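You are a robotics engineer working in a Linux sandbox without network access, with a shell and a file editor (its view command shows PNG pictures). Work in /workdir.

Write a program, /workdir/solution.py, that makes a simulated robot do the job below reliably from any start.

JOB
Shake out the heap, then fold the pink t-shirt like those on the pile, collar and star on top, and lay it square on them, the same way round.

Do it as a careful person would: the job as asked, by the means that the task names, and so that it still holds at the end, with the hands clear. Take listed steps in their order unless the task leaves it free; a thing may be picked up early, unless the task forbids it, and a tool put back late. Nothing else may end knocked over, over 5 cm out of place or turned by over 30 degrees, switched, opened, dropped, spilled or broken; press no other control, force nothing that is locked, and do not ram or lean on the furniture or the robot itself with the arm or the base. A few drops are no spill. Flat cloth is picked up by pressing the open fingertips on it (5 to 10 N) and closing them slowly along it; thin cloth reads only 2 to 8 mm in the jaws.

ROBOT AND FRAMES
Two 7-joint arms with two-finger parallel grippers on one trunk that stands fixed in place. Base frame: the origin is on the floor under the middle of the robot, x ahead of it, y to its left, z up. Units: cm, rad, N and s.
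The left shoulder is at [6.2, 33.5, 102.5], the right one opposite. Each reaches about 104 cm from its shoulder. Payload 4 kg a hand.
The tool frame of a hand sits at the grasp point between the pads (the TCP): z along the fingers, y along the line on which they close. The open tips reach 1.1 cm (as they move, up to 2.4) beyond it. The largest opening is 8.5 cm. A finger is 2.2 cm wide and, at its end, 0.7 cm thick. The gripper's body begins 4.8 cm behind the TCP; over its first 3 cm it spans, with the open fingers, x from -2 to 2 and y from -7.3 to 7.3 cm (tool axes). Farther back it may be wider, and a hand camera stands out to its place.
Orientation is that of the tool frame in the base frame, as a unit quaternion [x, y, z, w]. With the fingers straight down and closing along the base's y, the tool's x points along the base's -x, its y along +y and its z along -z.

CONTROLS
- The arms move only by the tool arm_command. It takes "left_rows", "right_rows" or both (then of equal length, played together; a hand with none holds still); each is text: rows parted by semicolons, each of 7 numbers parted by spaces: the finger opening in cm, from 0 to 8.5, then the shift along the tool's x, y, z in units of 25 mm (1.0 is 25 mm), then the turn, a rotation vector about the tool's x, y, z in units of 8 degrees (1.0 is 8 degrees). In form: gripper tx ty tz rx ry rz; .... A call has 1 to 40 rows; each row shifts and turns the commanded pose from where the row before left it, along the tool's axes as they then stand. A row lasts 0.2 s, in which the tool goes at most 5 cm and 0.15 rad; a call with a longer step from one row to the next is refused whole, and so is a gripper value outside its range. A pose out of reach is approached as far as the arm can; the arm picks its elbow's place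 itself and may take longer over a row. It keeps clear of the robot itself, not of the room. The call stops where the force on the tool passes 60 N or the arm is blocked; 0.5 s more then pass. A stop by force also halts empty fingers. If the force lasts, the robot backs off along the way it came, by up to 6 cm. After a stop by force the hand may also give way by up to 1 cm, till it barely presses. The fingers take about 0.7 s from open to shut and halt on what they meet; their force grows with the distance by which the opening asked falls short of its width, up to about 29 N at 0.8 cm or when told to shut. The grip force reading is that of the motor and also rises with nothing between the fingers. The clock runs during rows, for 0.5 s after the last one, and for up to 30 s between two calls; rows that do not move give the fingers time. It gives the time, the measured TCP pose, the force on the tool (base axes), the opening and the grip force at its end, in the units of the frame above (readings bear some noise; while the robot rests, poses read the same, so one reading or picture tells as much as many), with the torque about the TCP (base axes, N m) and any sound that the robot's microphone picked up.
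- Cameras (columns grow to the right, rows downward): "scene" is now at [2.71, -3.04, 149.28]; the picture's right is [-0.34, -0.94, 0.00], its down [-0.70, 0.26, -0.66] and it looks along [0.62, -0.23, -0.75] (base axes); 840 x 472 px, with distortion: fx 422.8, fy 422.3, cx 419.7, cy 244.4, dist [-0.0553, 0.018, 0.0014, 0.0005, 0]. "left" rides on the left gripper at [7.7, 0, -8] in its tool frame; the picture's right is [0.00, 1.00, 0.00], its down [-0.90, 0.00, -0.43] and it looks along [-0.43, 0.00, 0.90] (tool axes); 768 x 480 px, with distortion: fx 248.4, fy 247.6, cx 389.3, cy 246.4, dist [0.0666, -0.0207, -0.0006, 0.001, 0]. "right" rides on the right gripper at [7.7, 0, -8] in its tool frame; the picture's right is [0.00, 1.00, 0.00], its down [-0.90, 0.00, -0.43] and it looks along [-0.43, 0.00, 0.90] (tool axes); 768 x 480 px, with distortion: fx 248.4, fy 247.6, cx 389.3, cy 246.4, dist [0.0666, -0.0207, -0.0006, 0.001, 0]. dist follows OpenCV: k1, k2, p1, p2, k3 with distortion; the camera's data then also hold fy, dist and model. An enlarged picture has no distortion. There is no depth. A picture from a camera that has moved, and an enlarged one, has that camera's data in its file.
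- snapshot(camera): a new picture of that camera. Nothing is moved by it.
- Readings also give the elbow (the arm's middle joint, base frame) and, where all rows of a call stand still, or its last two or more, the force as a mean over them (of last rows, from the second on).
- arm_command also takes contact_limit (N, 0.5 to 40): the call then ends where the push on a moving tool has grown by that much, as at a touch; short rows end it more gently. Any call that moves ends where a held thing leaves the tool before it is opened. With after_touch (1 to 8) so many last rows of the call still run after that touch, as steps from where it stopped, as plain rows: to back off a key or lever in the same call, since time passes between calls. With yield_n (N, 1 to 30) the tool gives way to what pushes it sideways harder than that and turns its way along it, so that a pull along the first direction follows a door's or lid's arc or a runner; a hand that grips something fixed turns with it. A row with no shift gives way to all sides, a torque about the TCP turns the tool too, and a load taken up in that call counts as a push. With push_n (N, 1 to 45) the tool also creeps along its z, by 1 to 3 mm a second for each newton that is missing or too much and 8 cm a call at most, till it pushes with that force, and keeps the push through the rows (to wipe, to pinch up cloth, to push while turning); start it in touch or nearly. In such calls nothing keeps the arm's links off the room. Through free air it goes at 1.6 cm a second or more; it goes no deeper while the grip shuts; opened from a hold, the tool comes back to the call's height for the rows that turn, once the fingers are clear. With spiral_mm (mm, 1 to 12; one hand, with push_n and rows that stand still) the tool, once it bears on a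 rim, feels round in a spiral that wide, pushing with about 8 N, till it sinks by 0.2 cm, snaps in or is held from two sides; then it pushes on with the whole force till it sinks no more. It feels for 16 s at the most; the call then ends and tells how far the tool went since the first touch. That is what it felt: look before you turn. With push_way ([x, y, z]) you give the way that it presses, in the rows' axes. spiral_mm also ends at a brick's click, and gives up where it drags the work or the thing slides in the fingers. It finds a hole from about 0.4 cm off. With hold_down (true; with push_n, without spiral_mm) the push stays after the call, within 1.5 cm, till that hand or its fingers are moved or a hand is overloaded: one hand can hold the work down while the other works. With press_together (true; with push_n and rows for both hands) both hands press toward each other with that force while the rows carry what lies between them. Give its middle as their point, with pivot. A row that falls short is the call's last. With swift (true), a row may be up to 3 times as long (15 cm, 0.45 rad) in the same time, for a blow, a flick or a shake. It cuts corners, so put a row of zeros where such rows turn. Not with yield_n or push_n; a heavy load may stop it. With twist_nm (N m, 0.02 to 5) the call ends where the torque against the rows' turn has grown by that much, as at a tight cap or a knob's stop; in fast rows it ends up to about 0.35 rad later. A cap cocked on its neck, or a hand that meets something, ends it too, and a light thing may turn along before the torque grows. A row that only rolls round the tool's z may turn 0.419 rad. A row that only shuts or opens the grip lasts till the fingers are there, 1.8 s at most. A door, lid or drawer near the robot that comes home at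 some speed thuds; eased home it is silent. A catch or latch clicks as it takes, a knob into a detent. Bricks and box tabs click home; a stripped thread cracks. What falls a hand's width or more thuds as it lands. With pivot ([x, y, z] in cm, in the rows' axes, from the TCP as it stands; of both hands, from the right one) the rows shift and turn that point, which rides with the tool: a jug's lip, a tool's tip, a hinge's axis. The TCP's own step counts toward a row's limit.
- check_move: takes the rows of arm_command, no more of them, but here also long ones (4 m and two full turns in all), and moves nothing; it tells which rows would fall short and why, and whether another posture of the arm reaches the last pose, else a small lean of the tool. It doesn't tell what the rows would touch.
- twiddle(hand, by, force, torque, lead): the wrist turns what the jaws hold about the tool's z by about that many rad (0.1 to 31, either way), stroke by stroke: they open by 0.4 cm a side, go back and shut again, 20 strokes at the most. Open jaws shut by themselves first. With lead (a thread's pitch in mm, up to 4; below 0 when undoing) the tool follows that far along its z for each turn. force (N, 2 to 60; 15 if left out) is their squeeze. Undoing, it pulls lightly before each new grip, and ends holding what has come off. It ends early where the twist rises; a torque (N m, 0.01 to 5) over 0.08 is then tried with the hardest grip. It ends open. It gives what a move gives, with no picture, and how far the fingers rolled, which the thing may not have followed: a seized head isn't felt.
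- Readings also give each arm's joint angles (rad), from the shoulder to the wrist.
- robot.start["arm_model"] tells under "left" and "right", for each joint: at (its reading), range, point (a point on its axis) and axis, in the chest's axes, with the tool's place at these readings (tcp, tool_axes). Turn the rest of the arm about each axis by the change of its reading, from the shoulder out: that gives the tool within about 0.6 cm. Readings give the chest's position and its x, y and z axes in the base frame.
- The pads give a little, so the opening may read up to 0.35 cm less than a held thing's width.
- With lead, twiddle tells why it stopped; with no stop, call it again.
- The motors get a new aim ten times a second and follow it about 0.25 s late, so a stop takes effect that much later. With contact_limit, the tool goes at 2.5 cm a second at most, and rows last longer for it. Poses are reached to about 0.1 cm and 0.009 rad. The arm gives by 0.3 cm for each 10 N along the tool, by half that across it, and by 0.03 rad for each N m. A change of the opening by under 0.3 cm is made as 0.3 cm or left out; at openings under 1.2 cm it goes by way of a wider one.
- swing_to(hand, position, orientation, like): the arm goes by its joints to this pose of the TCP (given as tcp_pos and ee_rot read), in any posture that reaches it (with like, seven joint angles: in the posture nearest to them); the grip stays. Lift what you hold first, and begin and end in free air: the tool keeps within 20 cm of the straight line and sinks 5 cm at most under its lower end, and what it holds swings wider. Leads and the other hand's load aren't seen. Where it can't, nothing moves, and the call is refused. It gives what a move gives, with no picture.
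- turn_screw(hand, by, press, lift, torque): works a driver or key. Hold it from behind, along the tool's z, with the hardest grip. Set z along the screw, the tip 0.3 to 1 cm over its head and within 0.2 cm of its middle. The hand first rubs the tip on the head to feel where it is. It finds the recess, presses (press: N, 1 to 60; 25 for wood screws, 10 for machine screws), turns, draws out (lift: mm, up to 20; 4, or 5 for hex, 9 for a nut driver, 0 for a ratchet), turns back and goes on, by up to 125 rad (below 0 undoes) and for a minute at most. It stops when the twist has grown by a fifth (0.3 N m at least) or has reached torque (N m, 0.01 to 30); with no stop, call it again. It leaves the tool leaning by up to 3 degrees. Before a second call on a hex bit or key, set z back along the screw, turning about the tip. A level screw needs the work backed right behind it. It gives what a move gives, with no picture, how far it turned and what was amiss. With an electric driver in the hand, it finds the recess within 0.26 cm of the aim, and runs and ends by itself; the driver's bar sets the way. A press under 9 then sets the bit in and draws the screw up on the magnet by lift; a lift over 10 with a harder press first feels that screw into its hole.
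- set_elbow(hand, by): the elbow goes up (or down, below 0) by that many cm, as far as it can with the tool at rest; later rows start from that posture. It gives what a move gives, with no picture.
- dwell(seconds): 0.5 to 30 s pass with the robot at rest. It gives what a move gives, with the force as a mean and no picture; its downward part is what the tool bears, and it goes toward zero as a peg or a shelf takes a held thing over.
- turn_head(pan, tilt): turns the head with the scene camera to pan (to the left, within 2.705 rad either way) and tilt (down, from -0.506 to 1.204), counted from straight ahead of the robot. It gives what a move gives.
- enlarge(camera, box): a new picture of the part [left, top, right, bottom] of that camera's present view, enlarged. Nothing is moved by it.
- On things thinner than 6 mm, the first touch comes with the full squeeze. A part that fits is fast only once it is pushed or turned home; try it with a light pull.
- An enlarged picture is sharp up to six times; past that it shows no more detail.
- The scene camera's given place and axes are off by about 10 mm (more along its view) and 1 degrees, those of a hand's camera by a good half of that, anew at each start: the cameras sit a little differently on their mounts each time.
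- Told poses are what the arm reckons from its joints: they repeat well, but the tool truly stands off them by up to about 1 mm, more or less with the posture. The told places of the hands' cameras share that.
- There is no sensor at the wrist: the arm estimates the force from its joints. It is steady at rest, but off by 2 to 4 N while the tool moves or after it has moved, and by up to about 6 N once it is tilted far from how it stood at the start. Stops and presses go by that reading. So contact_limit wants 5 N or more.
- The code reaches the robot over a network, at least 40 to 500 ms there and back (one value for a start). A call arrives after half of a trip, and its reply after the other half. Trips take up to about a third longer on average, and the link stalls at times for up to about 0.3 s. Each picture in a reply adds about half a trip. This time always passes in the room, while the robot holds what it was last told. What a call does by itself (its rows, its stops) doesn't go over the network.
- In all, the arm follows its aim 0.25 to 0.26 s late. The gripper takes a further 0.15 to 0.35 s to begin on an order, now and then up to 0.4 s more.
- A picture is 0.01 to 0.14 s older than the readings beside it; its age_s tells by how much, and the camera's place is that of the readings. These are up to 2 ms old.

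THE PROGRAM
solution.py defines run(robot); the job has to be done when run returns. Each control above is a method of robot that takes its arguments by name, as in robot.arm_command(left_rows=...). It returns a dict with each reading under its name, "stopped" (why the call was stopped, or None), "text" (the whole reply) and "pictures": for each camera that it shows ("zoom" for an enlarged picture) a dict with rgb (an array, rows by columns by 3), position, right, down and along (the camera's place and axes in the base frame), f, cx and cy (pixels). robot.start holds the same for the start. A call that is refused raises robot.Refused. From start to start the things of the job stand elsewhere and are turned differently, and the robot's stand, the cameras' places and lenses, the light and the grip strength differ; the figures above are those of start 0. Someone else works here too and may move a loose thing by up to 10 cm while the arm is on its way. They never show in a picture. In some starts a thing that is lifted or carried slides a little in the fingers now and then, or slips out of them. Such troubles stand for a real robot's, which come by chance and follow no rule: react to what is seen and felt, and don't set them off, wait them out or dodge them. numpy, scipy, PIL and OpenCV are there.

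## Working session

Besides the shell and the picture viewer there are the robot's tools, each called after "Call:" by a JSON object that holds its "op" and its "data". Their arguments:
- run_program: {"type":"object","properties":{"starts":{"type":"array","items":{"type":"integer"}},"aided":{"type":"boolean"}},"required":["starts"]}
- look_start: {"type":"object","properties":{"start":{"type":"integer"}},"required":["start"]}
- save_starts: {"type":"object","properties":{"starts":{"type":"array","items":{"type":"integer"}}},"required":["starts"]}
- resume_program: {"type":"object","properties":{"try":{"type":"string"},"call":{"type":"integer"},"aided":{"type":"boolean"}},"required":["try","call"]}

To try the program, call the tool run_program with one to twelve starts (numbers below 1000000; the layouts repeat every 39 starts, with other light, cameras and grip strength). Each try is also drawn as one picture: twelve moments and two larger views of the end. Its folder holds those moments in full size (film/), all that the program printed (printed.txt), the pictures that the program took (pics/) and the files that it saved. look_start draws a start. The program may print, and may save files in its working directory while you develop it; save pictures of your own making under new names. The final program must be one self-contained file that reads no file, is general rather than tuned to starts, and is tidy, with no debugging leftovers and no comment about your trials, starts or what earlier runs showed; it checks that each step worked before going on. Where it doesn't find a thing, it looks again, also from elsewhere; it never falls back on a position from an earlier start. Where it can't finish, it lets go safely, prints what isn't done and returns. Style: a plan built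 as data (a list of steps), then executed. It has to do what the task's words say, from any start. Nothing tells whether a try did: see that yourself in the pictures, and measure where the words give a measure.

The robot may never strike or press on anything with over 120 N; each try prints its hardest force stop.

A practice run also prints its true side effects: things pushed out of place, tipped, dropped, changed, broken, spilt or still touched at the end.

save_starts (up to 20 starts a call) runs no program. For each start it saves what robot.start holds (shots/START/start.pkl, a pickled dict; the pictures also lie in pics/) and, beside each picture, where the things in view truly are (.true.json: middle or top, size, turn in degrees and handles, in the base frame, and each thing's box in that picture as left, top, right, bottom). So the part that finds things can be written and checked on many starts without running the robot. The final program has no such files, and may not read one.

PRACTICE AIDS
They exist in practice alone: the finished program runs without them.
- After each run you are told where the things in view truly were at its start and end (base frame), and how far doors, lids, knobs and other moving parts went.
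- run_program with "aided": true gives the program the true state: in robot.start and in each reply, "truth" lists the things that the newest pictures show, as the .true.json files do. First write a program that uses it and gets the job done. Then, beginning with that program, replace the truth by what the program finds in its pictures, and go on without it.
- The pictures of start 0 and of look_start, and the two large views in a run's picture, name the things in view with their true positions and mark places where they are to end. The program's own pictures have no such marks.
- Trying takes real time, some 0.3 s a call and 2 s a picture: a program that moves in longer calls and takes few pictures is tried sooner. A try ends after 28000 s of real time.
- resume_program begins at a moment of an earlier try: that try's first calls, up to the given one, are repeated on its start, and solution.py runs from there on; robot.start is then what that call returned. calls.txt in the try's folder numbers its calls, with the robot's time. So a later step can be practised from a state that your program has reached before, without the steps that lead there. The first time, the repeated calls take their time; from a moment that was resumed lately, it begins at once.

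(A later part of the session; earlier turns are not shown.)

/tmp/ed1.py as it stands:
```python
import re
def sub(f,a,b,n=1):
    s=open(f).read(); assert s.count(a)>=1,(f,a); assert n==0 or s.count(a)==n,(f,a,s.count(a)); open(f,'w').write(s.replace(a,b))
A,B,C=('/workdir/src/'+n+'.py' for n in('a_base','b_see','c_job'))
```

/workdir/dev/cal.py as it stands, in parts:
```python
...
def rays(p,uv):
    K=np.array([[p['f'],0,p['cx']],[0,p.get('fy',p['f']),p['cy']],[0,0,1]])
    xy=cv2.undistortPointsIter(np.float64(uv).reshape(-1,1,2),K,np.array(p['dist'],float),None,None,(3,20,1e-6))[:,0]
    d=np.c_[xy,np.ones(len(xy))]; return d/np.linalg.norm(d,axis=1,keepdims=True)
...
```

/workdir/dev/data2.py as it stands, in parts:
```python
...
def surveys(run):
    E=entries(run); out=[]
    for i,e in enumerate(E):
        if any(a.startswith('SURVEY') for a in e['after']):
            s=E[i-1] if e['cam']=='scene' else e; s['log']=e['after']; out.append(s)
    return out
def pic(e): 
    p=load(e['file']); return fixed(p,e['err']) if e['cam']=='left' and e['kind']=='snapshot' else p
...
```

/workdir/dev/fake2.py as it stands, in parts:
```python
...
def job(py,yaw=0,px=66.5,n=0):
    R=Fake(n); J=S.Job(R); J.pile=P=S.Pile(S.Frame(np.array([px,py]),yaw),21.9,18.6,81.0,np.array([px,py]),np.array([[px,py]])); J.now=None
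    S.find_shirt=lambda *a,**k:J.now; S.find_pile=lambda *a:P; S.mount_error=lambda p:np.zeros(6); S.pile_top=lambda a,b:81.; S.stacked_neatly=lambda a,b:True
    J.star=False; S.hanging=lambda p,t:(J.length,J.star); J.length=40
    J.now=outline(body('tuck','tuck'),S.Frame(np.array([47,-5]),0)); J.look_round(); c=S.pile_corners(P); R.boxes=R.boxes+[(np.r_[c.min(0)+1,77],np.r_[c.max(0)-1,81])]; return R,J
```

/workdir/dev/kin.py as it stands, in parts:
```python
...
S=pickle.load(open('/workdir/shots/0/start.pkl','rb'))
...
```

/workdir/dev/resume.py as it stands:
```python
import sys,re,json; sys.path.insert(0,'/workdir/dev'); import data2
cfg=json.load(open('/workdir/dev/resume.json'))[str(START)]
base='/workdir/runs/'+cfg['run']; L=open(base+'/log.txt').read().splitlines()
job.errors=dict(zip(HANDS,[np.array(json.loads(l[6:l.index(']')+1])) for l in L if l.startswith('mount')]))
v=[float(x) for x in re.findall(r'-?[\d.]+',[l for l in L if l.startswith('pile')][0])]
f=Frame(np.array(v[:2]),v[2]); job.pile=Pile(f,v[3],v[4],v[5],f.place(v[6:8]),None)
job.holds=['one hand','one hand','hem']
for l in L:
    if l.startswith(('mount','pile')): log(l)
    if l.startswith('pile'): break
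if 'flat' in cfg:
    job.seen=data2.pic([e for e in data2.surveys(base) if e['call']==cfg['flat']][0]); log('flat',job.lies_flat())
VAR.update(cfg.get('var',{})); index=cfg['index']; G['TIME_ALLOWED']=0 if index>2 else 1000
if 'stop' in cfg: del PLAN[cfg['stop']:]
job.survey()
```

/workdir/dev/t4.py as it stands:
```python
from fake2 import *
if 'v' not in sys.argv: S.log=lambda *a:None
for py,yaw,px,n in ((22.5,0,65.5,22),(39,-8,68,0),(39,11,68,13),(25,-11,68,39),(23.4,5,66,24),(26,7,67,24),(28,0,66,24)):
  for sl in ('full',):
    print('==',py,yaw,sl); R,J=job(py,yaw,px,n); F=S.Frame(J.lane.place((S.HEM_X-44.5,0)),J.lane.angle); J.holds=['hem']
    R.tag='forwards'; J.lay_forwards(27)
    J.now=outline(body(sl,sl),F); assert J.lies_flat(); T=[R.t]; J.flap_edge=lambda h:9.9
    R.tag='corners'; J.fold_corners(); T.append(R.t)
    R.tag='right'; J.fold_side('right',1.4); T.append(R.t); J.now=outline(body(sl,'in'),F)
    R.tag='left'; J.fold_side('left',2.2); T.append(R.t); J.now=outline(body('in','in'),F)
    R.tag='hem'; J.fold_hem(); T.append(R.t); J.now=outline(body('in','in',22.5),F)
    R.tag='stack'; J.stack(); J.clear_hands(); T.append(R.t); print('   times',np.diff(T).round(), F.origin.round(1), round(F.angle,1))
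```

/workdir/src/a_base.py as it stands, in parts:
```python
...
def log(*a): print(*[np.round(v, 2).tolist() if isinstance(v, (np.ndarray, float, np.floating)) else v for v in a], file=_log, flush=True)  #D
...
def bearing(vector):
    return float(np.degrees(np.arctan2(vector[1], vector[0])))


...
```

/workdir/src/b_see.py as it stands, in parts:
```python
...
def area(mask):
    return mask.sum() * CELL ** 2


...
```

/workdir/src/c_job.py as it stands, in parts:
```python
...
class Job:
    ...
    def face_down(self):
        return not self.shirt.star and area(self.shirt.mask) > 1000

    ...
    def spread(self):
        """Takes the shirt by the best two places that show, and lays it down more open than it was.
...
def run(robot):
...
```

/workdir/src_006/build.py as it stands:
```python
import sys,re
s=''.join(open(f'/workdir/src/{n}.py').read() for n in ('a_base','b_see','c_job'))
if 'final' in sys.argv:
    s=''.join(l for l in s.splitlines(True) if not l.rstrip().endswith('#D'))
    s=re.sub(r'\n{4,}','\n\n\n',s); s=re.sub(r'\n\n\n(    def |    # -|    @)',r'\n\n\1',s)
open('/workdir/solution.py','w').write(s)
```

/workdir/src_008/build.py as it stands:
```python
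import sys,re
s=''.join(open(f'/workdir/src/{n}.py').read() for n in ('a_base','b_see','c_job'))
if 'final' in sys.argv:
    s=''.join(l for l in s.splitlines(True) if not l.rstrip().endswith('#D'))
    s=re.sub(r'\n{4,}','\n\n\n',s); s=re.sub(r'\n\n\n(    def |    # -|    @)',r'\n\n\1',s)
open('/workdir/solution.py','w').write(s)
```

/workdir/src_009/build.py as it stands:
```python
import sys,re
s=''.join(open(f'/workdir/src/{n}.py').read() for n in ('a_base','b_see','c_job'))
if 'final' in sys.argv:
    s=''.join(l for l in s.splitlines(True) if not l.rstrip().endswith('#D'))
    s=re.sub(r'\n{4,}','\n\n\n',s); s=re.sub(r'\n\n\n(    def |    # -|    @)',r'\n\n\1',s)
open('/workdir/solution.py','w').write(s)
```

```bash
cd /workdir/dev; cat > t5.py <<'E'
from fake2 import *
import data2, re, time
real_find=S.find_shirt; L=[]; S.log=lambda *a:L.append(a)
def one(run):
    ln=[l for l in open(run+'/log.txt') if l.startswith('pile')][0]; v=[float(x) for x in re.findall(r'-?[\d.]+',ln)]
    py,yaw=v[1],(v[2] if len(v)>2 else 0); prev='one hand'
    for e in data2.surveys(run)[2:]:
        if not e['step'].startswith(('spread','shake')): continue
        p=data2.pic(e); R,J=job(py,yaw); o=real_find(p,J.pile)
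        if o is None: continue
        ta=S.bearing(e['C'][:2,:2].mean(0)-e['N'][:2])
        J.now=J.shirt=o; J.star=False; J.laid=None if prev in('one hand','corners') else 90 if abs(ta-90)<40 else 0; R.tag=f"{run[-2:]}:{e['call']}"; L.clear(); J.holds=['one hand',prev]; laid=J.laid
        t=time.time()
        try: J.spread()
        except S.Trouble as x: print(x)
        kind=[a for a in L if a[0] in('HEM','TOP','PAIR','SINGLE')]
        old=[a.split()[0] for a in e.get('log',[]) if a.split()[0] in('HEM','TOP','PAIR','SINGLE')]
        print(R.tag,prev,laid,round(ta),kind[0],[(a[0],a[1],round(a[2],1)) for a in L if a[0] in('hem','top')],'->',J.laid,'| was',old[-1:],flush=True)
        if old: prev={'HEM':'hem','TOP':'shoulders','PAIR':'corners','SINGLE':'one hand'}[old[-1]]
for a in sys.argv[1:]: one('/workdir/runs/'+a)
E
(python t5.py 009_start25 009_start28 009_start27 > /tmp/o1 2>&1 &  python t5.py 009_start33 009_start31 009_start30 > /tmp/o2 2>&1; wait); cat /tmp/o1 /tmp/o2 | sed 's/np.float64//g; s/np.//g' | tr -d "'" | grep -v "room 0.[5-9] left 4" | cut -c1-170
```

```text
25:32 one hand None -87 (PAIR, False_, [(-1.2, corners)]) [] -> None | was [PAIR]
25:42 corners None -94 (PAIR, False_, [(-1.2, corners)]) [] -> None | was [PAIR]
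25:52 corners None -101 (HEM, True_, [(0.0, hem)]) [(hem, 0, (20.0)), (hem, 2.5, (4.0))] -> 0 | was [HEM]
25:57 hem 0 -101 (PAIR, True_, [(-1.5, hem), (-1.2, corners)]) [(hem, 0, (19.4)), (hem, 2.5, (3.8))] -> None | was [HEM]
25:67 hem 90 98 (HEM, False, [(0.5, hem)]) [(hem, 0, 2.0)] -> 0 | was [HEM]
25:77 hem 90 88 (PAIR, True_, [(-1.2, corners)]) [(top, 15.0, inf), (top, 12.5, inf)] -> None | was [HEM]
25:87 hem 90 90 (TOP, True_, [((1.9), shoulders)]) [(top, 15.0, (3.4))] -> 0 | was [TOP]
25:97 shoulders 0 1 (HEM, True_, [(2.0, hem)]) [(hem, 0, 0.8)] -> 0 | was [HEM]
25:107 hem 0 -2 (TOP, True_, [(0.5, hem), ((1.9), shoulders)]) [(hem, 0, (1.6)), (top, 15.0, 0.1)] -> 0 | was []
28:32 one hand None 93 (PAIR, False_, [(-1.2, corners)]) [] -> None | was [PAIR]
28:42 corners None 84 (PAIR, False_, [(-1.2, corners)]) [] -> None | was [PAIR]
28:52 corners None 125 (TOP, False_, [((1.9), shoulders)]) [(top, 15.0, 0.8)] -> 90 | was [TOP]
28:62 shoulders 90 87 (HEM, False, [(2.0, hem)]) [(hem, 0, 1.5)] -> 0 | was [HEM]
28:71 hem 90 87 (HEM, False, [(0.5, hem)]) [(hem, 0, 1.5)] -> 0 | was [HEM]
28:76 hem 90 87 (HEM, False, [(0.5, hem)]) [(hem, 0, 1.5)] -> 0 | was [HEM]
28:81 hem 90 87 (HEM, False, [(0.5, hem)]) [(hem, 0, 1.5)] -> 0 | was [HEM]
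28:86 hem 90 87 (HEM, False, [(0.5, hem)]) [(hem, 0, 1.5)] -> 0 | was [HEM]
28:95 hem 90 87 (HEM, False, [(0.5, hem)]) [(hem, 0, 1.5)] -> 0 | was [HEM]
28:100 hem 90 87 (HEM, False, [(0.5, hem)]) [(hem, 0, 1.5)] -> 0 | was [HEM]
28:110 hem 0 179 (HEM, False_, [(0.5, hem)]) [(hem, 0, 0.1)] -> 0 | was [HEM]
28:120 hem 90 96 (HEM, False, [(0.5, hem), ((-0.1), shoulders)]) [(hem, 0, 1.8), (top, 15.0, 3.1)] -> 0 | was [HEM]
28:130 hem 0 2 (TOP, True_, [((1.9), shoulders)]) [(hem, 0, inf), (hem, 2.5, inf), (hem, 5, inf), (top, 15.0, 0.1)] -> 0 | was []
27:32 one hand None -65 (PAIR, False_, [(-1.2, corners)]) [] -> None | was [PAIR]
27:42 corners None -77 (PAIR, False_, [(-1.2, corners)]) [] -> None | was [PAIR]
27:52 corners None -97 (PAIR, True_, [(-1.2, corners)]) [] -> None | was [PAIR]
27:62 corners None -87 (TOP, False, [((-0.1), shoulders)]) [(top, 15.0, 2.8)] -> 90 | was [TOP]
27:72 shoulders 90 76 (HEM, False, [(2.0, hem)]) [(hem, 0, (5.8))] -> 0 | was [HEM]
27:82 hem 0 10 (TOP, True_, [(0.5, hem), ((1.9), shoulders)]) [(hem, 0, inf), (hem, 2.5, (3.5)), (top, 15.0, 0.2)] -> 0 | was [HEM]
27:92 hem 0 3 (TOP, True_, [(0.5, hem), ((1.9), shoulders)]) [(hem, 0, 1.1), (top, 15.0, 0.1)] -> 0 | was [HEM]
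27:102 hem 0 3 (TOP, True_, [(0.5, hem), ((1.9), shoulders)]) [(hem, 0, 1.3), (top, 15.0, 0.1)] -> 0 | was [TOP]
27:112 shoulders 90 89 (TOP, True_, [(0.0, hem), ((0.4), shoulders)]) [(hem, 0, 1.9), (top, 15.0, 1.9)] -> 0 | was []
33:32 one hand None 49 (PAIR, False_, [(-1.2, corners)]) [] -> None | was [PAIR]
33:42 corners None -6 (HEM, False, [(0.0, hem), ((-0.1), shoulders)]) [(hem, 0, inf), (hem, 2.5, 1.7), (top, 15.0, 0.1)] -> 0 | was [HEM]
33:47 hem 0 -6 (TOP, False, [(-1.5, hem), ((-0.1), shoulders)]) [(hem, 0, inf), (hem, 2.5, 1.7), (top, 15.0, 0.1)] -> 90 | was [HEM]
33:57 hem 90 81 (HEM, False, [(0.5, hem)]) [(hem, 0, 1.9)] -> 0 | was [HEM]
33:67 hem 0 5 (TOP, True_, [(0.5, hem), ((1.9), shoulders)]) [(hem, 0, inf), (hem, 2.5, inf), (hem, 5, (3.6)), (top, 15.0, 0.1)] -> 0 | was [HEM]
33:77 hem 0 -1 (TOP, True_, [(0.5, hem), ((1.9), shoulders)]) [(hem, 0, 1.0), (top, 15.0, 0.1)] -> 0 | was [TOP]
33:87 shoulders 90 88 (TOP, True_, [(0.0, hem), ((0.4), shoulders)]) [(hem, 0, 2.8), (top, 15.0, 2.7)] -> 0 | was [HEM]
33:97 hem 90 98 (HEM, False, [(0.5, hem)]) [(hem, 0, 1.8)] -> 0 | was [HEM]
33:107 hem 0 2 (TOP, True_, [((1.9), shoulders)]) [(hem, 0, inf), (hem, 2.5, inf), (hem, 5, inf), (top, 15.0, 0.1)] -> 0 | was [TOP]
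33:117 shoulders 90 89 (TOP, True_, [(0.0, hem), ((0.4), shoulders)]) [(hem, 0, 2.4), (top, 15.0, 3.4)] -> 0 | was [HEM]
33:127 hem 90 97 (HEM, False, [(0.5, hem)]) [(hem, 0, 1.4)] -> 0 | was []
31:32 one hand None 96 (PAIR, False_, [(-1.2, corners)]) [] -> None | was [PAIR]
31:42 corners None 77 (PAIR, False_, [(-1.2, corners)]) [] -> None | was [PAIR]
31:52 corners None 86 (HEM, False, [(2.0, hem)]) [(hem, 0, 1.8)] -> 0 | was [HEM]
31:62 hem 0 5 (TOP, True_, [(0.5, hem), ((1.9), shoulders)]) [(hem, 0, inf), (hem, 2.5, (3.6)), (top, 15.0, 0.1)] -> 0 | was [HEM]
31:72 hem 0 1 (TOP, True_, [(0.5, hem), ((1.9), shoulders)]) [(hem, 0, (2.0)), (top, 15.0, 0.1)] -> 0 | was [TOP]
31:82 shoulders 90 89 (TOP, True_, [(0.0, hem), ((0.4), shoulders)]) [(hem, 0, 2.8), (top, 15.0, 3.3)] -> 0 | was [HEM]
31:92 hem 90 104 (HEM, False_, [(0.5, hem)]) [(hem, 0, 1.7)] -> 0 | was [HEM]
31:102 hem 0 163 (PAIR, False, [(-1.5, hem), (-1.2, corners)]) [(hem, 0, 0.4)] -> None | was [HEM]
31:112 hem 0 12 (TOP, False_, [(-1.5, hem), ((-0.1), shoulders)]) [(hem, 0, (1.8)), (top, 15.0, 0.2)] -> 90 | was [TOP]
31:122 shoulders 90 88 (TOP, True_, [(0.0, hem), ((0.4), shoulders)]) [(hem, 0, (1.9)), (top, 15.0, 2.3)] -> 0 | was []
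30:32 one hand None -91 (PAIR, False_, [(-1.2, corners)]) [] -> None | was [PAIR]
30:42 corners None -110 (TOP, False, [((1.9), shoulders)]) [(top, 15.0, 0.5)] -> 90 | was [TOP]
30:52 shoulders 0 2 (HEM, True_, [(2.0, hem)]) [(hem, 0, 0.8)] -> 0 | was [HEM]
30:62 hem 0 1 (TOP, True_, [(0.5, hem), ((1.9), shoulders)]) [(hem, 0, 1.4), (top, 15.0, 0.1)] -> 0 | was []
   !!! 30:106 gap 3.3 4 [61.0, -7.0, 107.0] [74.0, -13.0, 107.0]
30:106 hem 90 103 (TOP, True_, [((1.9), shoulders)]) [(top, 15.0, 3.6)] -> 0 | was [PAIR]
30:116 corners None 158 (PAIR, True_, [(-1.2, corners)]) [] -> None | was [HEM]
30:126 hem 0 158 (HEM, True_, [(0.5, hem)]) [(hem, 0, 1.3)] -> 0 | was [HEM]
30:136 hem 0 160 (PAIR, True_, [(-1.2, corners)]) [] -> None | was []
```

```bash
cd /workdir; cat > /tmp/e7.py <<'E'
exec(open('/tmp/ed1.py').read())
sub(C,'return not self.shirt.star and area(self.shirt.mask) > 1000','return not self.shirt.star and (self.laid == 0 or area(self.shirt.mask) > 1000)')
E
python /tmp/e7.py; python src/build.py; cd dev; START=1 python t4.py | grep -v "^==" | head; cd ..; cp -r src src_010
```

```text
   !!! hem q7 2.86 right 6 [50.0, -21.0, 84.0] [-0.8, 1.16, -1.0, 1.69, 0.06, 0.85, 2.86]
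   times [12. 13. 12. 17. 20.] [ 46.1 -11.7] 8.0
   times [12. 13. 12. 17. 21.] [47.7 -3. ] 0.0
   times [12. 13. 12. 17. 21.] [47.7 -3. ] 0.0
   !!! stack room 0.1 left 15 [78.0, 31.0, 105.0] [-0.46, 1.02, -0.85, 0.64, 0.04, 1.35, -1.19]
   !!! stack room 0.2 left 0 [77.0, 31.0, 102.0] [-0.45, 1.04, -0.82, 0.65, 0.03, 1.35, -1.19]
   times [12. 13. 12. 17. 20.] [ 46.3 -11. ] 7.1
   !!! hem q7 2.86 right 6 [50.0, -21.0, 84.0] [-0.8, 1.16, -1.0, 1.69, 0.06, 0.85, 2.86]
   times [12. 13. 12. 17. 20.] [ 46.1 -11.7] 8.0
   times [12. 13. 12. 16. 20.] [46.7 -9.1] 4.6
```

Call:
{"op": "run_program", "data": {"starts": [35,36,37,38,39,40,41,42,43,44,45,46], "aided": true}}

```text
start 35: the program ran to its end; ended at 314 s after 141 calls; force stops 0; side effects: none; picture: runs/010_start35/film.png
truly, at the start (base frame, cm): pink t-shirt middle [63.1, -25.5, 79.8], its own corners (two of the hem, then the upper outer ends) [[64.5, -19.1, 77.2], [56.0, -22.5, 77.2], [53.4, -25.6, 77.1], [71.0, -20.7, 77.1]], the middle of its top edge [61.4, -35.6, 77.2], 20% lying open; dust extractor switch middle [73.1, -54.0, 79.9], turned to -18.0 degrees (shut -18.0, open 18.0); folded pink t-shirt middle [67.8, 26.5, 80.1], turned -84.0 degrees; green towel middle [66.1, -66.0, 79.7], its own corners [[68.4, -59.3, 77.3], [55.0, -66.3, 77.3], [56.0, -64.8, 81.3], [81.4, -66.7, 80.4]], 23% lying open; folded pink t-shirt middle [67.8, 27.2, 78.0], turned -86.0 degrees; worn gel swatch middle [84.2, -40.5, 84.7], turned -90.0 degrees; dust extractor drawer middle [81.1, -40.5, 78.9], slid to -0.0 (shut 0.0, open 16.0); dust filter middle [82.2, -40.5, 79.8], turned -90.0 degrees; dust extractor middle [84.2, -43.5, 80.7], turned -90.0 degrees
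truly, at the end (base frame, cm): pink t-shirt middle [66.9, 26.6, 82.7], its own corners (two of the hem, then the upper outer ends) [[74.2, 38.6, 80.3], [74.4, 20.1, 83.1], [70.7, 26.2, 83.6], [68.2, 26.3, 81.7]], the middle of its top edge [77.7, 26.9, 81.3], 28% lying open; folded pink t-shirt middle [67.9, 26.9, 80.1], turned -86.0 degrees; folded pink t-shirt middle [67.8, 27.2, 78.0], turned -86.0 degrees; dust extractor switch middle [73.1, -54.0, 79.9], turned to -18.0 degrees (shut -18.0, open 18.0); green towel middle [66.1, -66.0, 79.7], its own corners [[68.4, -59.3, 77.3], [55.0, -66.3, 77.3], [56.0, -64.8, 81.3], [81.4, -66.7, 80.4]], 23% lying open; make-up mirror middle [88.2, 40.5, 99.5], turned -90.0 degrees; worn gel swatch middle [84.2, -40.5, 84.7], turned -90.0 degrees
truly, parts that move: dust extractor switch turns from -18 (shut) to 18 (open) degrees: -18 at the start, -18 to -18 on the way, -18 at the end; dust extractor drawer slides from 0 (shut) to 160 (open) mm: -0 at the start, -0 to -0 on the way, -0 at the end; make-up mirror switch turns from -18 (shut) to 18 (open) degrees: -18 at the start, -18 to -18 on the way, -18 at the end; nail cupboard right door turns from 0 (shut) to 100 (open) degrees: 0 at the start, 0 to 0 on the way, 0 at the end; nail drill switch slides from 0 (shut) to 12 (open) mm: -0 at the start, -0 to -0 on the way, -0 at the end

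start 36: the program ran to its end; ended at 239 s after 119 calls; force stops 0; side effects: none; picture: runs/010_start36/film.png
truly, at the start (base frame, cm): pink t-shirt middle [63.7, -27.0, 79.8], its own corners (two of the hem, then the upper outer ends) [[69.9, -29.2, 77.2], [67.5, -20.3, 77.2], [64.7, -17.4, 77.1], [67.6, -35.4, 77.1]], the middle of its top edge [53.9, -24.2, 77.2], 20% lying open; dust extractor switch middle [73.1, -54.0, 79.9], turned to -18.0 degrees (shut -18.0, open 18.0); green towel middle [66.1, -65.9, 79.7], its own corners [[68.4, -59.2, 77.3], [55.0, -66.3, 77.3], [56.1, -64.7, 81.3], [81.4, -66.7, 80.4]], 23% lying open; worn gel swatch middle [84.2, -40.5, 84.7], turned -90.0 degrees; dust extractor drawer middle [81.1, -40.5, 78.9], slid to -0.0 (shut 0.0, open 16.0); dust filter middle [82.2, -40.5, 79.8], turned -90.0 degrees
truly, at the end (base frame, cm): pink t-shirt middle [66.1, 36.2, 82.5], its own corners (two of the hem, then the upper outer ends) [[76.0, 44.9, 79.1], [72.7, 29.0, 82.1], [66.6, 36.8, 82.0], [71.8, 37.2, 83.2]], the middle of its top edge [78.1, 34.6, 81.3], 31% lying open; folded pink t-shirt middle [67.3, 35.2, 80.1], turned -97.0 degrees; folded pink t-shirt middle [67.2, 35.0, 78.0], turned -100.0 degrees; dust extractor switch middle [73.1, -54.0, 79.9], turned to -18.0 degrees (shut -18.0, open 18.0); green towel middle [66.1, -65.9, 79.7], its own corners [[68.4, -59.2, 77.3], [55.0, -66.3, 77.3], [56.1, -64.7, 81.3], [81.4, -66.7, 80.4]], 23% lying open; make-up mirror middle [88.2, 40.5, 99.5], turned -90.0 degrees; worn gel swatch middle [84.2, -40.5, 84.7], turned -90.0 degrees
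truly, parts that move: dust extractor switch turns from -18 (shut) to 18 (open) degrees: -18 at the start, -18 to -18 on the way, -18 at the end; dust extractor drawer slides from 0 (shut) to 160 (open) mm: -0 at the start, -0 to -0 on the way, -0 at the end; make-up mirror switch turns from -18 (shut) to 18 (open) degrees: -18 at the start, -18 to -18 on the way, -18 at the end; nail cupboard right door turns from 0 (shut) to 100 (open) degrees: 0 at the start, 0 to 0 on the way, 0 at the end

start 37: the program ran to its end; ended at 208 s after 109 calls; force stops 0; side effects: none; picture: runs/010_start37/film.png
truly, at the start (base frame, cm): pink t-shirt middle [61.0, -26.9, 79.7], its own corners (two of the hem, then the upper outer ends) [[60.2, -27.5, 77.1], [66.0, -26.6, 77.1], [69.9, -26.1, 77.2], [51.9, -28.0, 77.1]], the middle of its top edge [70.5, -31.8, 77.3], 24% lying open; green towel middle [66.1, -66.0, 79.7], its own corners [[68.4, -59.3, 77.3], [55.0, -66.3, 77.3], [56.0, -64.8, 81.3], [81.4, -66.7, 80.5]], 23% lying open
truly, at the end (base frame, cm): pink t-shirt middle [65.9, 35.3, 82.5], its own corners (two of the hem, then the upper outer ends) [[72.3, 45.9, 81.9], [74.3, 24.5, 80.0], [71.2, 35.0, 83.2], [69.4, 31.6, 81.9]], the middle of its top edge [75.6, 37.0, 81.3], 30% lying open; folded pink t-shirt middle [66.7, 35.0, 80.1], turned -89.0 degrees; folded pink t-shirt middle [66.5, 35.3, 78.0], turned -91.0 degrees; dust extractor switch middle [73.1, -54.0, 79.9], turned to -18.0 degrees (shut -18.0, open 18.0); green towel middle [66.1, -66.0, 79.7], its own corners [[68.4, -59.3, 77.3], [55.0, -66.3, 77.3], [56.0, -64.8, 81.3], [81.4, -66.7, 80.5]], 23% lying open; make-up mirror middle [88.2, 40.5, 99.5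], turned -90.0 degrees; worn gel swatch middle [84.2, -40.5, 84.7], turned -90.0 degrees
truly, parts that move: dust extractor switch turns from -18 (shut) to 18 (open) degrees: -18 at the start, -18 to -18 on the way, -18 at the end; dust extractor drawer slides from 0 (shut) to 160 (open) mm: -0 at the start, -0 to -0 on the way, -0 at the end; make-up mirror switch turns from -18 (shut) to 18 (open) degrees: -18 at the start, -18 to -18 on the way, -18 at the end; nail cupboard right door turns from 0 (shut) to 100 (open) degrees: 0 at the start, 0 to 0 on the way, 0 at the end; wax heater dial turns from 0 (shut) to 180 (open) degrees: 0 at the start, 0 to 0 on the way, 0 at the end

start 38: the program ran to its end; ended at 272 s after 129 calls; force stops 0; side effects: none; picture: runs/010_start38/film.png
truly, at the start (base frame, cm): pink t-shirt middle [61.0, -26.1, 79.7], its own corners (two of the hem, then the upper outer ends) [[60.0, -26.3, 77.1], [65.6, -28.0, 77.1], [69.4, -29.3, 77.2], [52.3, -23.3, 77.1]], the middle of its top edge [67.5, -34.7, 77.3], 25% lying open; folded pink t-shirt middle [66.2, 25.8, 80.1], turned -95.0 degrees; folded pink t-shirt middle [66.1, 25.7, 78.0], turned -97.0 degrees
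truly, at the end (base frame, cm): pink t-shirt middle [65.3, 26.7, 82.4], its own corners (two of the hem, then the upper outer ends) [[73.3, 33.9, 82.1], [73.4, 14.7, 79.4], [68.6, 29.2, 83.5], [68.4, 24.4, 83.2]], the middle of its top edge [76.7, 25.9, 81.3], 32% lying open; folded pink t-shirt middle [66.2, 25.8, 80.1], turned -95.0 degrees; folded pink t-shirt middle [66.1, 25.7, 78.0], turned -97.0 degrees; dust extractor switch middle [73.1, -54.0, 79.9], turned to -18.0 degrees (shut -18.0, open 18.0); green towel middle [66.1, -66.0, 79.7], its own corners [[68.4, -59.3, 77.3], [55.0, -66.3, 77.3], [56.0, -64.8, 81.3], [81.4, -66.7, 80.5]], 23% lying open; make-up mirror middle [88.2, 40.5, 99.5], turned -90.0 degrees; worn gel swatch middle [84.2, -40.5, 84.7], turned -90.0 degrees
truly, parts that move: dust extractor switch turns from -18 (shut) to 18 (open) degrees: -18 at the start, -18 to -18 on the way, -18 at the end; dust extractor drawer slides from 0 (shut) to 160 (open) mm: -0 at the start, -0 to -0 on the way, -0 at the end; make-up mirror switch turns from -18 (shut) to 18 (open) degrees: -18 at the start, -18 to -18 on the way, -18 at the end; nail cupboard right door turns from 0 (shut) to 100 (open) degrees: 0 at the start, 0 to 0 on the way, 0 at the end

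start 39: the program ran to its end; ended at 234 s after 123 calls; force stops 0; side effects: none; picture: runs/010_start39/film.png
truly, at the start (base frame, cm): pink t-shirt middle [61.0, -26.8, 79.7], its own corners (two of the hem, then the upper outer ends) [[60.2, -27.5, 77.1], [66.0, -26.7, 77.1], [70.0, -26.3, 77.2], [51.9, -27.9, 77.1]], the middle of its top edge [70.4, -31.9, 77.3], 24% lying open; green towel middle [66.1, -66.0, 79.7], its own corners [[68.4, -59.3, 77.3], [55.0, -66.3, 77.3], [56.0, -64.8, 81.3], [81.4, -66.7, 80.5]], 23% lying open; dust extractor switch middle [73.1, -54.0, 79.9], turned to -18.0 degrees (shut -18.0, open 18.0); blank swatch middle [60.2, -88.5, 77.7], turned -90.0 degrees; nail drill switch middle [85.4, -71.5, 87.0], slid to -0.0 (shut 0.0, open 1.2); gel pot middle [71.2, -87.5, 78.4], turned -90.0 degrees; nail drill middle [87.0, -71.5, 87.8], turned -90.0 degrees; worn gel swatch middle [84.2, -40.5, 84.7], turned -90.0 degrees; blank swatch middle [60.2, -96.0, 77.7], turned -90.0 degrees; dust extractor middle [84.2, -43.5, 80.7], turned -90.0 degrees
truly, at the end (base frame, cm): pink t-shirt middle [64.1, 36.9, 82.6], its own corners (two of the hem, then the upper outer ends) [[72.5, 45.3, 82.1], [72.5, 30.0, 82.6], [67.0, 38.0, 82.7], [67.8, 38.0, 81.7]], the middle of its top edge [75.4, 36.3, 81.3], 29% lying open; folded pink t-shirt middle [65.6, 36.5, 80.1], turned -87.0 degrees; folded pink t-shirt middle [65.5, 36.9, 78.0], turned -90.0 degrees; dust extractor switch middle [73.1, -54.0, 79.9], turned to -18.0 degrees (shut -18.0, open 18.0); green towel middle [66.1, -66.0, 79.7], its own corners [[68.4, -59.3, 77.3], [55.0, -66.3, 77.3], [56.0, -64.8, 81.3], [81.4, -66.7, 80.5]],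 23% lying open; make-up mirror middle [88.2, 40.5, 99.5], turned -90.0 degrees; worn gel swatch middle [84.2, -40.5, 84.7], turned -90.0 degrees
truly, parts that move: dust extractor switch turns from -18 (shut) to 18 (open) degrees: -18 at the start, -18 to -18 on the way, -18 at the end; nail drill switch slides from 0 (shut) to 12 (open) mm: -0 at the start, -0 to -0 on the way, -0 at the end; dust extractor drawer slides from 0 (shut) to 160 (open) mm: -0 at the start, -0 to -0 on the way, -0 at the end; make-up mirror switch turns from -18 (shut) to 18 (open) degrees: -18 at the start, -18 to -18 on the way, -18 at the end; nail cupboard right door turns from 0 (shut) to 100 (open) degrees: 0 at the start, 0 to 0 on the way, 0 at the end; wax heater dial turns from 0 (shut) to 180 (open) degrees: 0 at the start, 0 to 0 on the way, 0 at the end
Setback: a hand has no cloth in it

start 40: the program ran to its end; ended at 283 s after 126 calls; force stops 0; side effects: none; picture: runs/010_start40/film.png
truly, at the start (base frame, cm): pink t-shirt middle [61.3, -27.5, 79.7], its own corners (two of the hem, then the upper outer ends) [[60.8, -28.5, 77.1], [65.7, -25.2, 77.1], [69.1, -23.1, 77.2], [53.6, -32.5, 77.1]], the middle of its top edge [72.0, -28.0, 77.3], 24% lying open; dust extractor switch middle [73.1, -54.0, 79.9], turned to -18.0 degrees (shut -18.0, open 18.0); green towel middle [66.1, -66.0, 79.7], its own corners [[68.4, -59.3, 77.3], [55.0, -66.3, 77.3], [56.0, -64.8, 81.3], [81.4, -66.7, 80.5]], 23% lying open
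truly, at the end (base frame, cm): pink t-shirt middle [65.9, 32.3, 82.6], its own corners (two of the hem, then the upper outer ends) [[73.5, 42.7, 78.2], [72.1, 26.1, 82.6], [72.0, 32.3, 83.9], [71.2, 34.1, 81.5]], the middle of its top edge [77.4, 31.0, 81.3], 30% lying open; folded pink t-shirt middle [66.4, 32.1, 80.1], turned -94.0 degrees; folded pink t-shirt middle [66.2, 32.0, 78.0], turned -97.0 degrees; dust extractor switch middle [73.1, -54.0, 79.9], turned to -18.0 degrees (shut -18.0, open 18.0); make-up mirror middle [88.2, 40.5, 99.5], turned -90.0 degrees; green towel middle [66.1, -66.0, 79.7], its own corners [[68.4, -59.3, 77.3], [55.0, -66.3, 77.3], [56.0, -64.8, 81.3], [81.4, -66.7, 80.5]], 23% lying open; worn gel swatch middle [84.2, -40.5, 84.7], turned -90.0 degrees
truly, parts that move: dust extractor switch turns from -18 (shut) to 18 (open) degrees: -18 at the start, -18 to -18 on the way, -18 at the end; dust extractor drawer slides from 0 (shut) to 160 (open) mm: -0 at the start, -0 to -0 on the way, -0 at the end; make-up mirror switch turns from -18 (shut) to 18 (open) degrees: -18 at the start, -18 to -18 on the way, -18 at the end; nail cupboard right door turns from 0 (shut) to 100 (open) degrees: 0 at the start, 0 to 0 on the way, 0 at the end; nail drill switch slides from 0 (shut) to 12 (open) mm: -0 at the start, -0 to -0 on the way, -0 at the end
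Setback: a hand has no cloth in it

start 41: the program ran to its end; ended at 213 s after 109 calls; force stops 0; side effects: none; picture: runs/010_start41/film.png
truly, at the start (base frame, cm): pink t-shirt middle [63.6, -27.9, 79.7], its own corners (two of the hem, then the upper outer ends) [[64.6, -28.5, 77.1], [61.5, -23.5, 77.1], [59.6, -20.0, 77.2], [68.2, -35.9, 77.1]], the middle of its top edge [64.6, -17.3, 77.3], 24% lying open; folded pink t-shirt middle [67.9, 27.4, 80.1], turned -85.0 degrees; folded pink t-shirt middle [67.9, 28.1, 78.0], turned -87.0 degrees; dust extractor switch middle [73.1, -54.0, 79.9], turned to -18.0 degrees (shut -18.0, open 18.0); green towel middle [66.1, -66.0, 79.7], its own corners [[68.4, -59.3, 77.3], [55.0, -66.3, 77.3], [56.0, -64.8, 81.3], [81.4, -66.7, 80.5]], 23% lying open
truly, at the end (base frame, cm): pink t-shirt middle [66.6, 27.5, 82.4], its own corners (two of the hem, then the upper outer ends) [[73.8, 39.3, 80.8], [75.0, 17.5, 77.4], [67.8, 32.3, 82.2], [70.5, 26.3, 82.1]], the middle of its top edge [77.0, 28.3, 81.6], 31% lying open; folded pink t-shirt middle [67.9, 27.4, 80.1], turned -85.0 degrees; folded pink t-shirt middle [67.9, 28.1, 78.0], turned -87.0 degrees; dust extractor switch middle [73.1, -54.0, 79.9], turned to -18.0 degrees (shut -18.0, open 18.0); green towel middle [66.1, -66.0, 79.7], its own corners [[68.4, -59.3, 77.3], [55.0, -66.3, 77.3], [56.0, -64.8, 81.3], [81.4, -66.7, 80.5]], 23% lying open; make-up mirror middle [88.2, 40.5, 99.5], turned -90.0 degrees; worn gel swatch middle [84.2, -40.5, 84.7], turned -90.0 degrees
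truly, parts that move: dust extractor switch turns from -18 (shut) to 18 (open) degrees: -18 at the start, -18 to -18 on the way, -18 at the end; dust extractor drawer slides from 0 (shut) to 160 (open) mm: -0 at the start, -0 to -0 on the way, -0 at the end; make-up mirror switch turns from -18 (shut) to 18 (open) degrees: -18 at the start, -18 to -18 on the way, -18 at the end; nail cupboard right door turns from 0 (shut) to 100 (open) degrees: 0 at the start, 0 to 0 on the way, 0 at the end; nail drill switch slides from 0 (shut) to 12 (open) mm: -0 at the start, -0 to -0 on the way, -0 at the end

start 42: the program ran to its end; ended at 300 s after 131 calls; force stops 0; side effects: none; picture: runs/010_start42/film.png
truly, at the start (base frame, cm): pink t-shirt middle [63.3, -28.1, 79.7], its own corners (two of the hem, then the upper outer ends) [[64.1, -28.8, 77.1], [62.3, -23.2, 77.1], [61.1, -19.4, 77.2], [66.0, -36.9, 77.1]], the middle of its top edge [66.6, -17.9, 77.3], 24% lying open; green towel middle [66.1, -65.9, 79.7], its own corners [[68.4, -59.2, 77.3], [55.0, -66.3, 77.3], [56.1, -64.7, 81.3], [81.4, -66.7, 80.5]], 23% lying open; dust extractor switch middle [73.1, -54.0, 79.9], turned to -18.0 degrees (shut -18.0, open 18.0); blank swatch middle [60.2, -88.5, 77.7], turned -90.0 degrees; nail drill switch middle [85.4, -71.5, 87.0], slid to -0.0 (shut 0.0, open 1.2)
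truly, at the end (base frame, cm): pink t-shirt middle [63.9, 30.1, 82.6], its own corners (two of the hem, then the upper outer ends) [[72.3, 38.2, 82.7], [70.5, 23.8, 83.3], [67.6, 27.0, 81.8], [67.2, 34.0, 82.8]], the middle of its top edge [74.9, 30.1, 81.4], 28% lying open; folded pink t-shirt middle [65.1, 29.8, 80.1], turned -89.0 degrees; folded pink t-shirt middle [64.9, 30.1, 78.0], turned -92.0 degrees; dust extractor switch middle [73.1, -54.0, 79.9], turned to -18.0 degrees (shut -18.0, open 18.0); green towel middle [66.1, -65.9, 79.7], its own corners [[68.4, -59.2, 77.3], [55.0, -66.3, 77.3], [56.1, -64.7, 81.3], [81.4, -66.7, 80.5]], 23% lying open; make-up mirror middle [88.2, 40.5, 99.5], turned -90.0 degrees; worn gel swatch middle [84.2, -40.5, 84.7], turned -90.0 degrees
truly, parts that move: dust extractor switch turns from -18 (shut) to 18 (open) degrees: -18 at the start, -18 to -18 on the way, -18 at the end; nail drill switch slides from 0 (shut) to 12 (open) mm: -0 at the start, -0 to -0 on the way, -0 at the end; dust extractor drawer slides from 0 (shut) to 160 (open) mm: -0 at the start, -0 to -0 on the way, -0 at the end; make-up mirror switch turns from -18 (shut) to 18 (open) degrees: -18 at the start, -18 to -18 on the way, -18 at the end; nail cupboard right door turns from 0 (shut) to 100 (open) degrees: 0 at the start, 0 to 0 on the way, 0 at the end

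start 43: the program ran to its end; ended at 301 s after 124 calls; force stops 0; side effects: none; picture: runs/010_start43/film.png
truly, at the start (base frame, cm): pink t-shirt middle [61.0, -26.7, 79.7], its own corners (two of the hem, then the upper outer ends) [[60.1, -27.2, 77.1], [65.9, -27.0, 77.1], [69.9, -27.0, 77.2], [51.8, -26.7, 77.1]], the middle of its top edge [69.8, -32.7, 77.3], 24% lying open
truly, at the end (base frame, cm): pink t-shirt middle [67.3, 33.2, 82.0], its own corners (two of the hem, then the upper outer ends) [[74.5, 45.7, 77.3], [74.0, 21.7, 78.2], [71.2, 28.4, 81.7], [71.6, 30.4, 81.8]], the middle of its top edge [79.9, 35.0, 81.0], 34% lying open; folded pink t-shirt middle [68.2, 32.4, 80.1], turned -86.0 degrees; folded pink t-shirt middle [68.2, 33.0, 78.0], turned -88.0 degrees; dust extractor switch middle [73.1, -54.0, 79.9], turned to -18.0 degrees (shut -18.0, open 18.0); green towel middle [66.1, -66.0, 79.7], its own corners [[68.4, -59.3, 77.3], [55.0, -66.3, 77.3], [56.0, -64.8, 81.3], [81.4, -66.7, 80.5]], 23% lying open; make-up mirror middle [88.2, 40.5, 99.5], turned -90.0 degrees; worn gel swatch middle [84.2, -40.5, 84.7], turned -90.0 degrees
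truly, parts that move: dust extractor switch turns from -18 (shut) to 18 (open) degrees: -18 at the start, -18 to -18 on the way, -18 at the end; dust extractor drawer slides from 0 (shut) to 160 (open) mm: -0 at the start, -0 to -0 on the way, -0 at the end; make-up mirror switch turns from -18 (shut) to 18 (open) degrees: -18 at the start, -18 to -18 on the way, -18 at the end; nail cupboard right door turns from 0 (shut) to 100 (open) degrees: 0 at the start, 0 to 0 on the way, 0 at the end
Setback: a hand has no cloth in it

start 44: the program ran to its end; ended at 260 s after 125 calls; force stops 0; side effects: none; picture: runs/010_start44/film.png
truly, at the start (base frame, cm): pink t-shirt middle [61.9, -27.2, 79.8], its own corners (two of the hem, then the upper outer ends) [[57.8, -32.3, 77.2], [66.9, -33.1, 77.2], [70.6, -31.5, 77.1], [52.6, -28.0, 77.1]], the middle of its top edge [67.9, -19.0, 77.2], 21% lying open
truly, at the end (base frame, cm): pink t-shirt middle [67.3, 39.3, 82.6], its own corners (two of the hem, then the upper outer ends) [[71.2, 49.6, 78.4], [74.3, 33.4, 81.8], [67.9, 39.5, 81.8], [72.7, 44.5, 81.3]], the middle of its top edge [79.5, 39.0, 80.9], 30% lying open; folded pink t-shirt middle [67.6, 38.8, 80.1], turned -89.0 degrees; folded pink t-shirt middle [67.4, 39.1, 78.0], turned -92.0 degrees; dust extractor switch middle [73.1, -54.0, 79.9], turned to -18.0 degrees (shut -18.0, open 18.0); make-up mirror middle [88.2, 40.5, 99.5], turned -90.0 degrees; green towel middle [66.1, -65.9, 79.7], its own corners [[68.4, -59.2, 77.3], [55.0, -66.3, 77.3], [56.1, -64.7, 81.3], [81.4, -66.7, 80.4]], 23% lying open; worn gel swatch middle [84.2, -40.5, 84.7], turned -90.0 degrees
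truly, parts that move: dust extractor switch turns from -18 (shut) to 18 (open) degrees: -18 at the start, -18 to -18 on the way, -18 at the end; dust extractor drawer slides from 0 (shut) to 160 (open) mm: -0 at the start, -0 to -0 on the way, -0 at the end; make-up mirror switch turns from -18 (shut) to 18 (open) degrees: -18 at the start, -18 to -18 on the way, -18 at the end; nail cupboard right door turns from 0 (shut) to 100 (open) degrees: 0 at the start, 0 to 0 on the way, 0 at the end; wax heater dial turns from 0 (shut) to 180 (open) degrees: 0 at the start, 0 to 0 on the way, 0 at the end

start 45: the program ran to its end; ended at 269 s after 122 calls; force stops 0; side effects: none; picture: runs/010_start45/film.png
truly, at the start (base frame, cm): pink t-shirt middle [61.6, -26.2, 79.8], its own corners (two of the hem, then the upper outer ends) [[55.1, -25.4, 77.2], [59.3, -33.6, 77.2], [62.7, -35.8, 77.1], [56.0, -18.8, 77.1]], the middle of its top edge [71.8, -26.8, 77.2], 20% lying open; green towel middle [66.1, -65.9, 79.7], its own corners [[68.4, -59.2, 77.3], [55.0, -66.3, 77.3], [56.1, -64.7, 81.3], [81.4, -66.7, 80.4]], 23% lying open; dust extractor switch middle [73.1, -54.0, 79.9], turned to -18.0 degrees (shut -18.0, open 18.0)
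truly, at the end (base frame, cm): pink t-shirt middle [65.1, 24.7, 82.8], its own corners (two of the hem, then the upper outer ends) [[72.4, 34.0, 82.6], [71.7, 15.4, 81.4], [68.4, 18.2, 83.8], [71.2, 25.6, 83.6]], the middle of its top edge [76.5, 22.6, 81.4], 27% lying open; folded pink t-shirt middle [66.4, 24.9, 80.1], turned -89.0 degrees; folded pink t-shirt middle [66.2, 25.2, 78.0], turned -92.0 degrees; dust extractor switch middle [73.1, -54.0, 79.9], turned to -18.0 degrees (shut -18.0, open 18.0); green towel middle [66.1, -65.9, 79.7], its own corners [[68.4, -59.2, 77.3], [55.0, -66.3, 77.3], [56.1, -64.7, 81.3], [81.4, -66.7, 80.4]], 23% lying open; make-up mirror middle [88.2, 40.5, 99.5], turned -90.0 degrees; worn gel swatch middle [84.2, -40.5, 84.7], turned -90.0 degrees
truly, parts that move: dust extractor switch turns from -18 (shut) to 18 (open) degrees: -18 at the start, -18 to -18 on the way, -18 at the end; dust extractor drawer slides from 0 (shut) to 160 (open) mm: -0 at the start, -0 to -0 on the way, -0 at the end; make-up mirror switch turns from -18 (shut) to 18 (open) degrees: -18 at the start, -18 to -18 on the way, -18 at the end; nail cupboard right door turns from 0 (shut) to 100 (open) degrees: 0 at the start, 0 to 0 on the way, 0 at the end
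Setback: a hand has no cloth in it

start 46: the program ran to its end; ended at 275 s after 133 calls; force stops 0; side effects: none; picture: runs/010_start46/film.png
truly, at the start (base frame, cm): pink t-shirt middle [62.4, -25.5, 79.8], its own corners (two of the hem, then the upper outer ends) [[60.1, -19.3, 77.2], [54.9, -26.8, 77.2], [54.5, -30.9, 77.1], [66.4, -17.0, 77.1]], the middle of its top edge [66.7, -34.7, 77.2], 20% lying open; dust extractor switch middle [73.1, -54.0, 79.9], turned to -18.0 degrees (shut -18.0, open 18.0); green towel middle [66.1, -65.9, 79.7], its own corners [[68.4, -59.2, 77.3], [55.0, -66.3, 77.3], [56.1, -64.7, 81.3], [81.4, -66.7, 80.4]], 23% lying open; folded pink t-shirt middle [66.5, 29.8, 80.1], turned -89.0 degrees; folded pink t-shirt middle [66.3, 30.1, 78.0], turned -91.0 degrees
truly, at the end (base frame, cm): pink t-shirt middle [65.3, 29.5, 82.5], its own corners (two of the hem, then the upper outer ends) [[72.8, 37.9, 81.7], [70.7, 18.5, 82.7], [71.3, 28.7, 83.5], [66.8, 25.9, 81.8]], the middle of its top edge [77.4, 29.2, 81.3], 30% lying open; folded pink t-shirt middle [66.5, 30.0, 80.1], turned -89.0 degrees; folded pink t-shirt middle [66.3, 30.2, 78.0], turned -91.0 degrees; dust extractor switch middle [73.1, -54.0, 79.9], turned to -18.0 degrees (shut -18.0, open 18.0); green towel middle [66.1, -65.9, 79.7], its own corners [[68.4, -59.2, 77.3], [55.0, -66.3, 77.3], [56.1, -64.7, 81.3], [81.4, -66.7, 80.4]], 23% lying open; make-up mirror middle [88.2, 40.5, 99.5], turned -90.0 degrees; worn gel swatch middle [84.2, -40.5, 84.7], turned -90.0 degrees
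truly, parts that move: dust extractor switch turns from -18 (shut) to 18 (open) degrees: -18 at the start, -18 to -18 on the way, -18 at the end; dust extractor drawer slides from 0 (shut) to 160 (open) mm: -0 at the start, -0 to -0 on the way, -0 at the end; make-up mirror switch turns from -18 (shut) to 18 (open) degrees: -18 at the start, -18 to -18 on the way, -18 at the end; nail cupboard right door turns from 0 (shut) to 100 (open) degrees: 0 at the start, 0 to 0 on the way, 0 at the end; nail drill switch slides from 0 (shut) to 12 (open) mm: -0 at the start, -0 to -0 on the way, -0 at the end
```

Call:
{"op": "resume_program", "data": {"try": "009_start22", "call": 97, "aided": true}}

```text
start 22: the program ran to its end; ended at 200 s after 21 calls; force stops 0; side effects: none; picture: runs/011_start22/film.png
truly, at the start (base frame, cm): pink t-shirt middle [62.7, -24.8, 79.7], its own corners (two of the hem, then the upper outer ends) [[62.2, -23.9, 77.1], [62.0, -29.7, 77.1], [61.8, -33.7, 77.2], [63.1, -15.7, 77.1]], the middle of its top edge [56.1, -33.3, 77.3], 24% lying open
truly, at the end (base frame, cm): pink t-shirt middle [59.5, -5.3, 78.5], its own corners (two of the hem, then the upper outer ends) [[50.1, -4.1, 77.4], [49.8, -10.3, 78.0], [60.3, -0.6, 77.7], [54.9, -5.2, 78.7]], the middle of its top edge [48.6, -5.3, 76.1], 26% lying open; dust extractor switch middle [73.1, -54.0, 79.9], turned to -18.0 degrees (shut -18.0, open 18.0); green towel middle [66.1, -66.0, 79.7], its own corners [[68.4, -59.3, 77.3], [55.0, -66.3, 77.3], [56.0, -64.8, 81.3], [81.4, -66.7, 80.5]], 23% lying open; worn gel swatch middle [84.2, -40.5, 84.7], turned -90.0 degrees
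truly, parts that move: dust extractor switch turns from -18 (shut) to 18 (open) degrees: -18 at the start, -18 to -18 on the way, -18 at the end; dust extractor drawer slides from 0 (shut) to 160 (open) mm: -0 at the start, -0 to -0 on the way, -0 at the end; make-up mirror switch turns from -18 (shut) to 18 (open) degrees: -18 at the start, -18 to -18 on the way, -18 at the end; nail cupboard right door turns from 0 (shut) to 100 (open) degrees: 0 at the start, 0 to 0 on the way, 0 at the end
```

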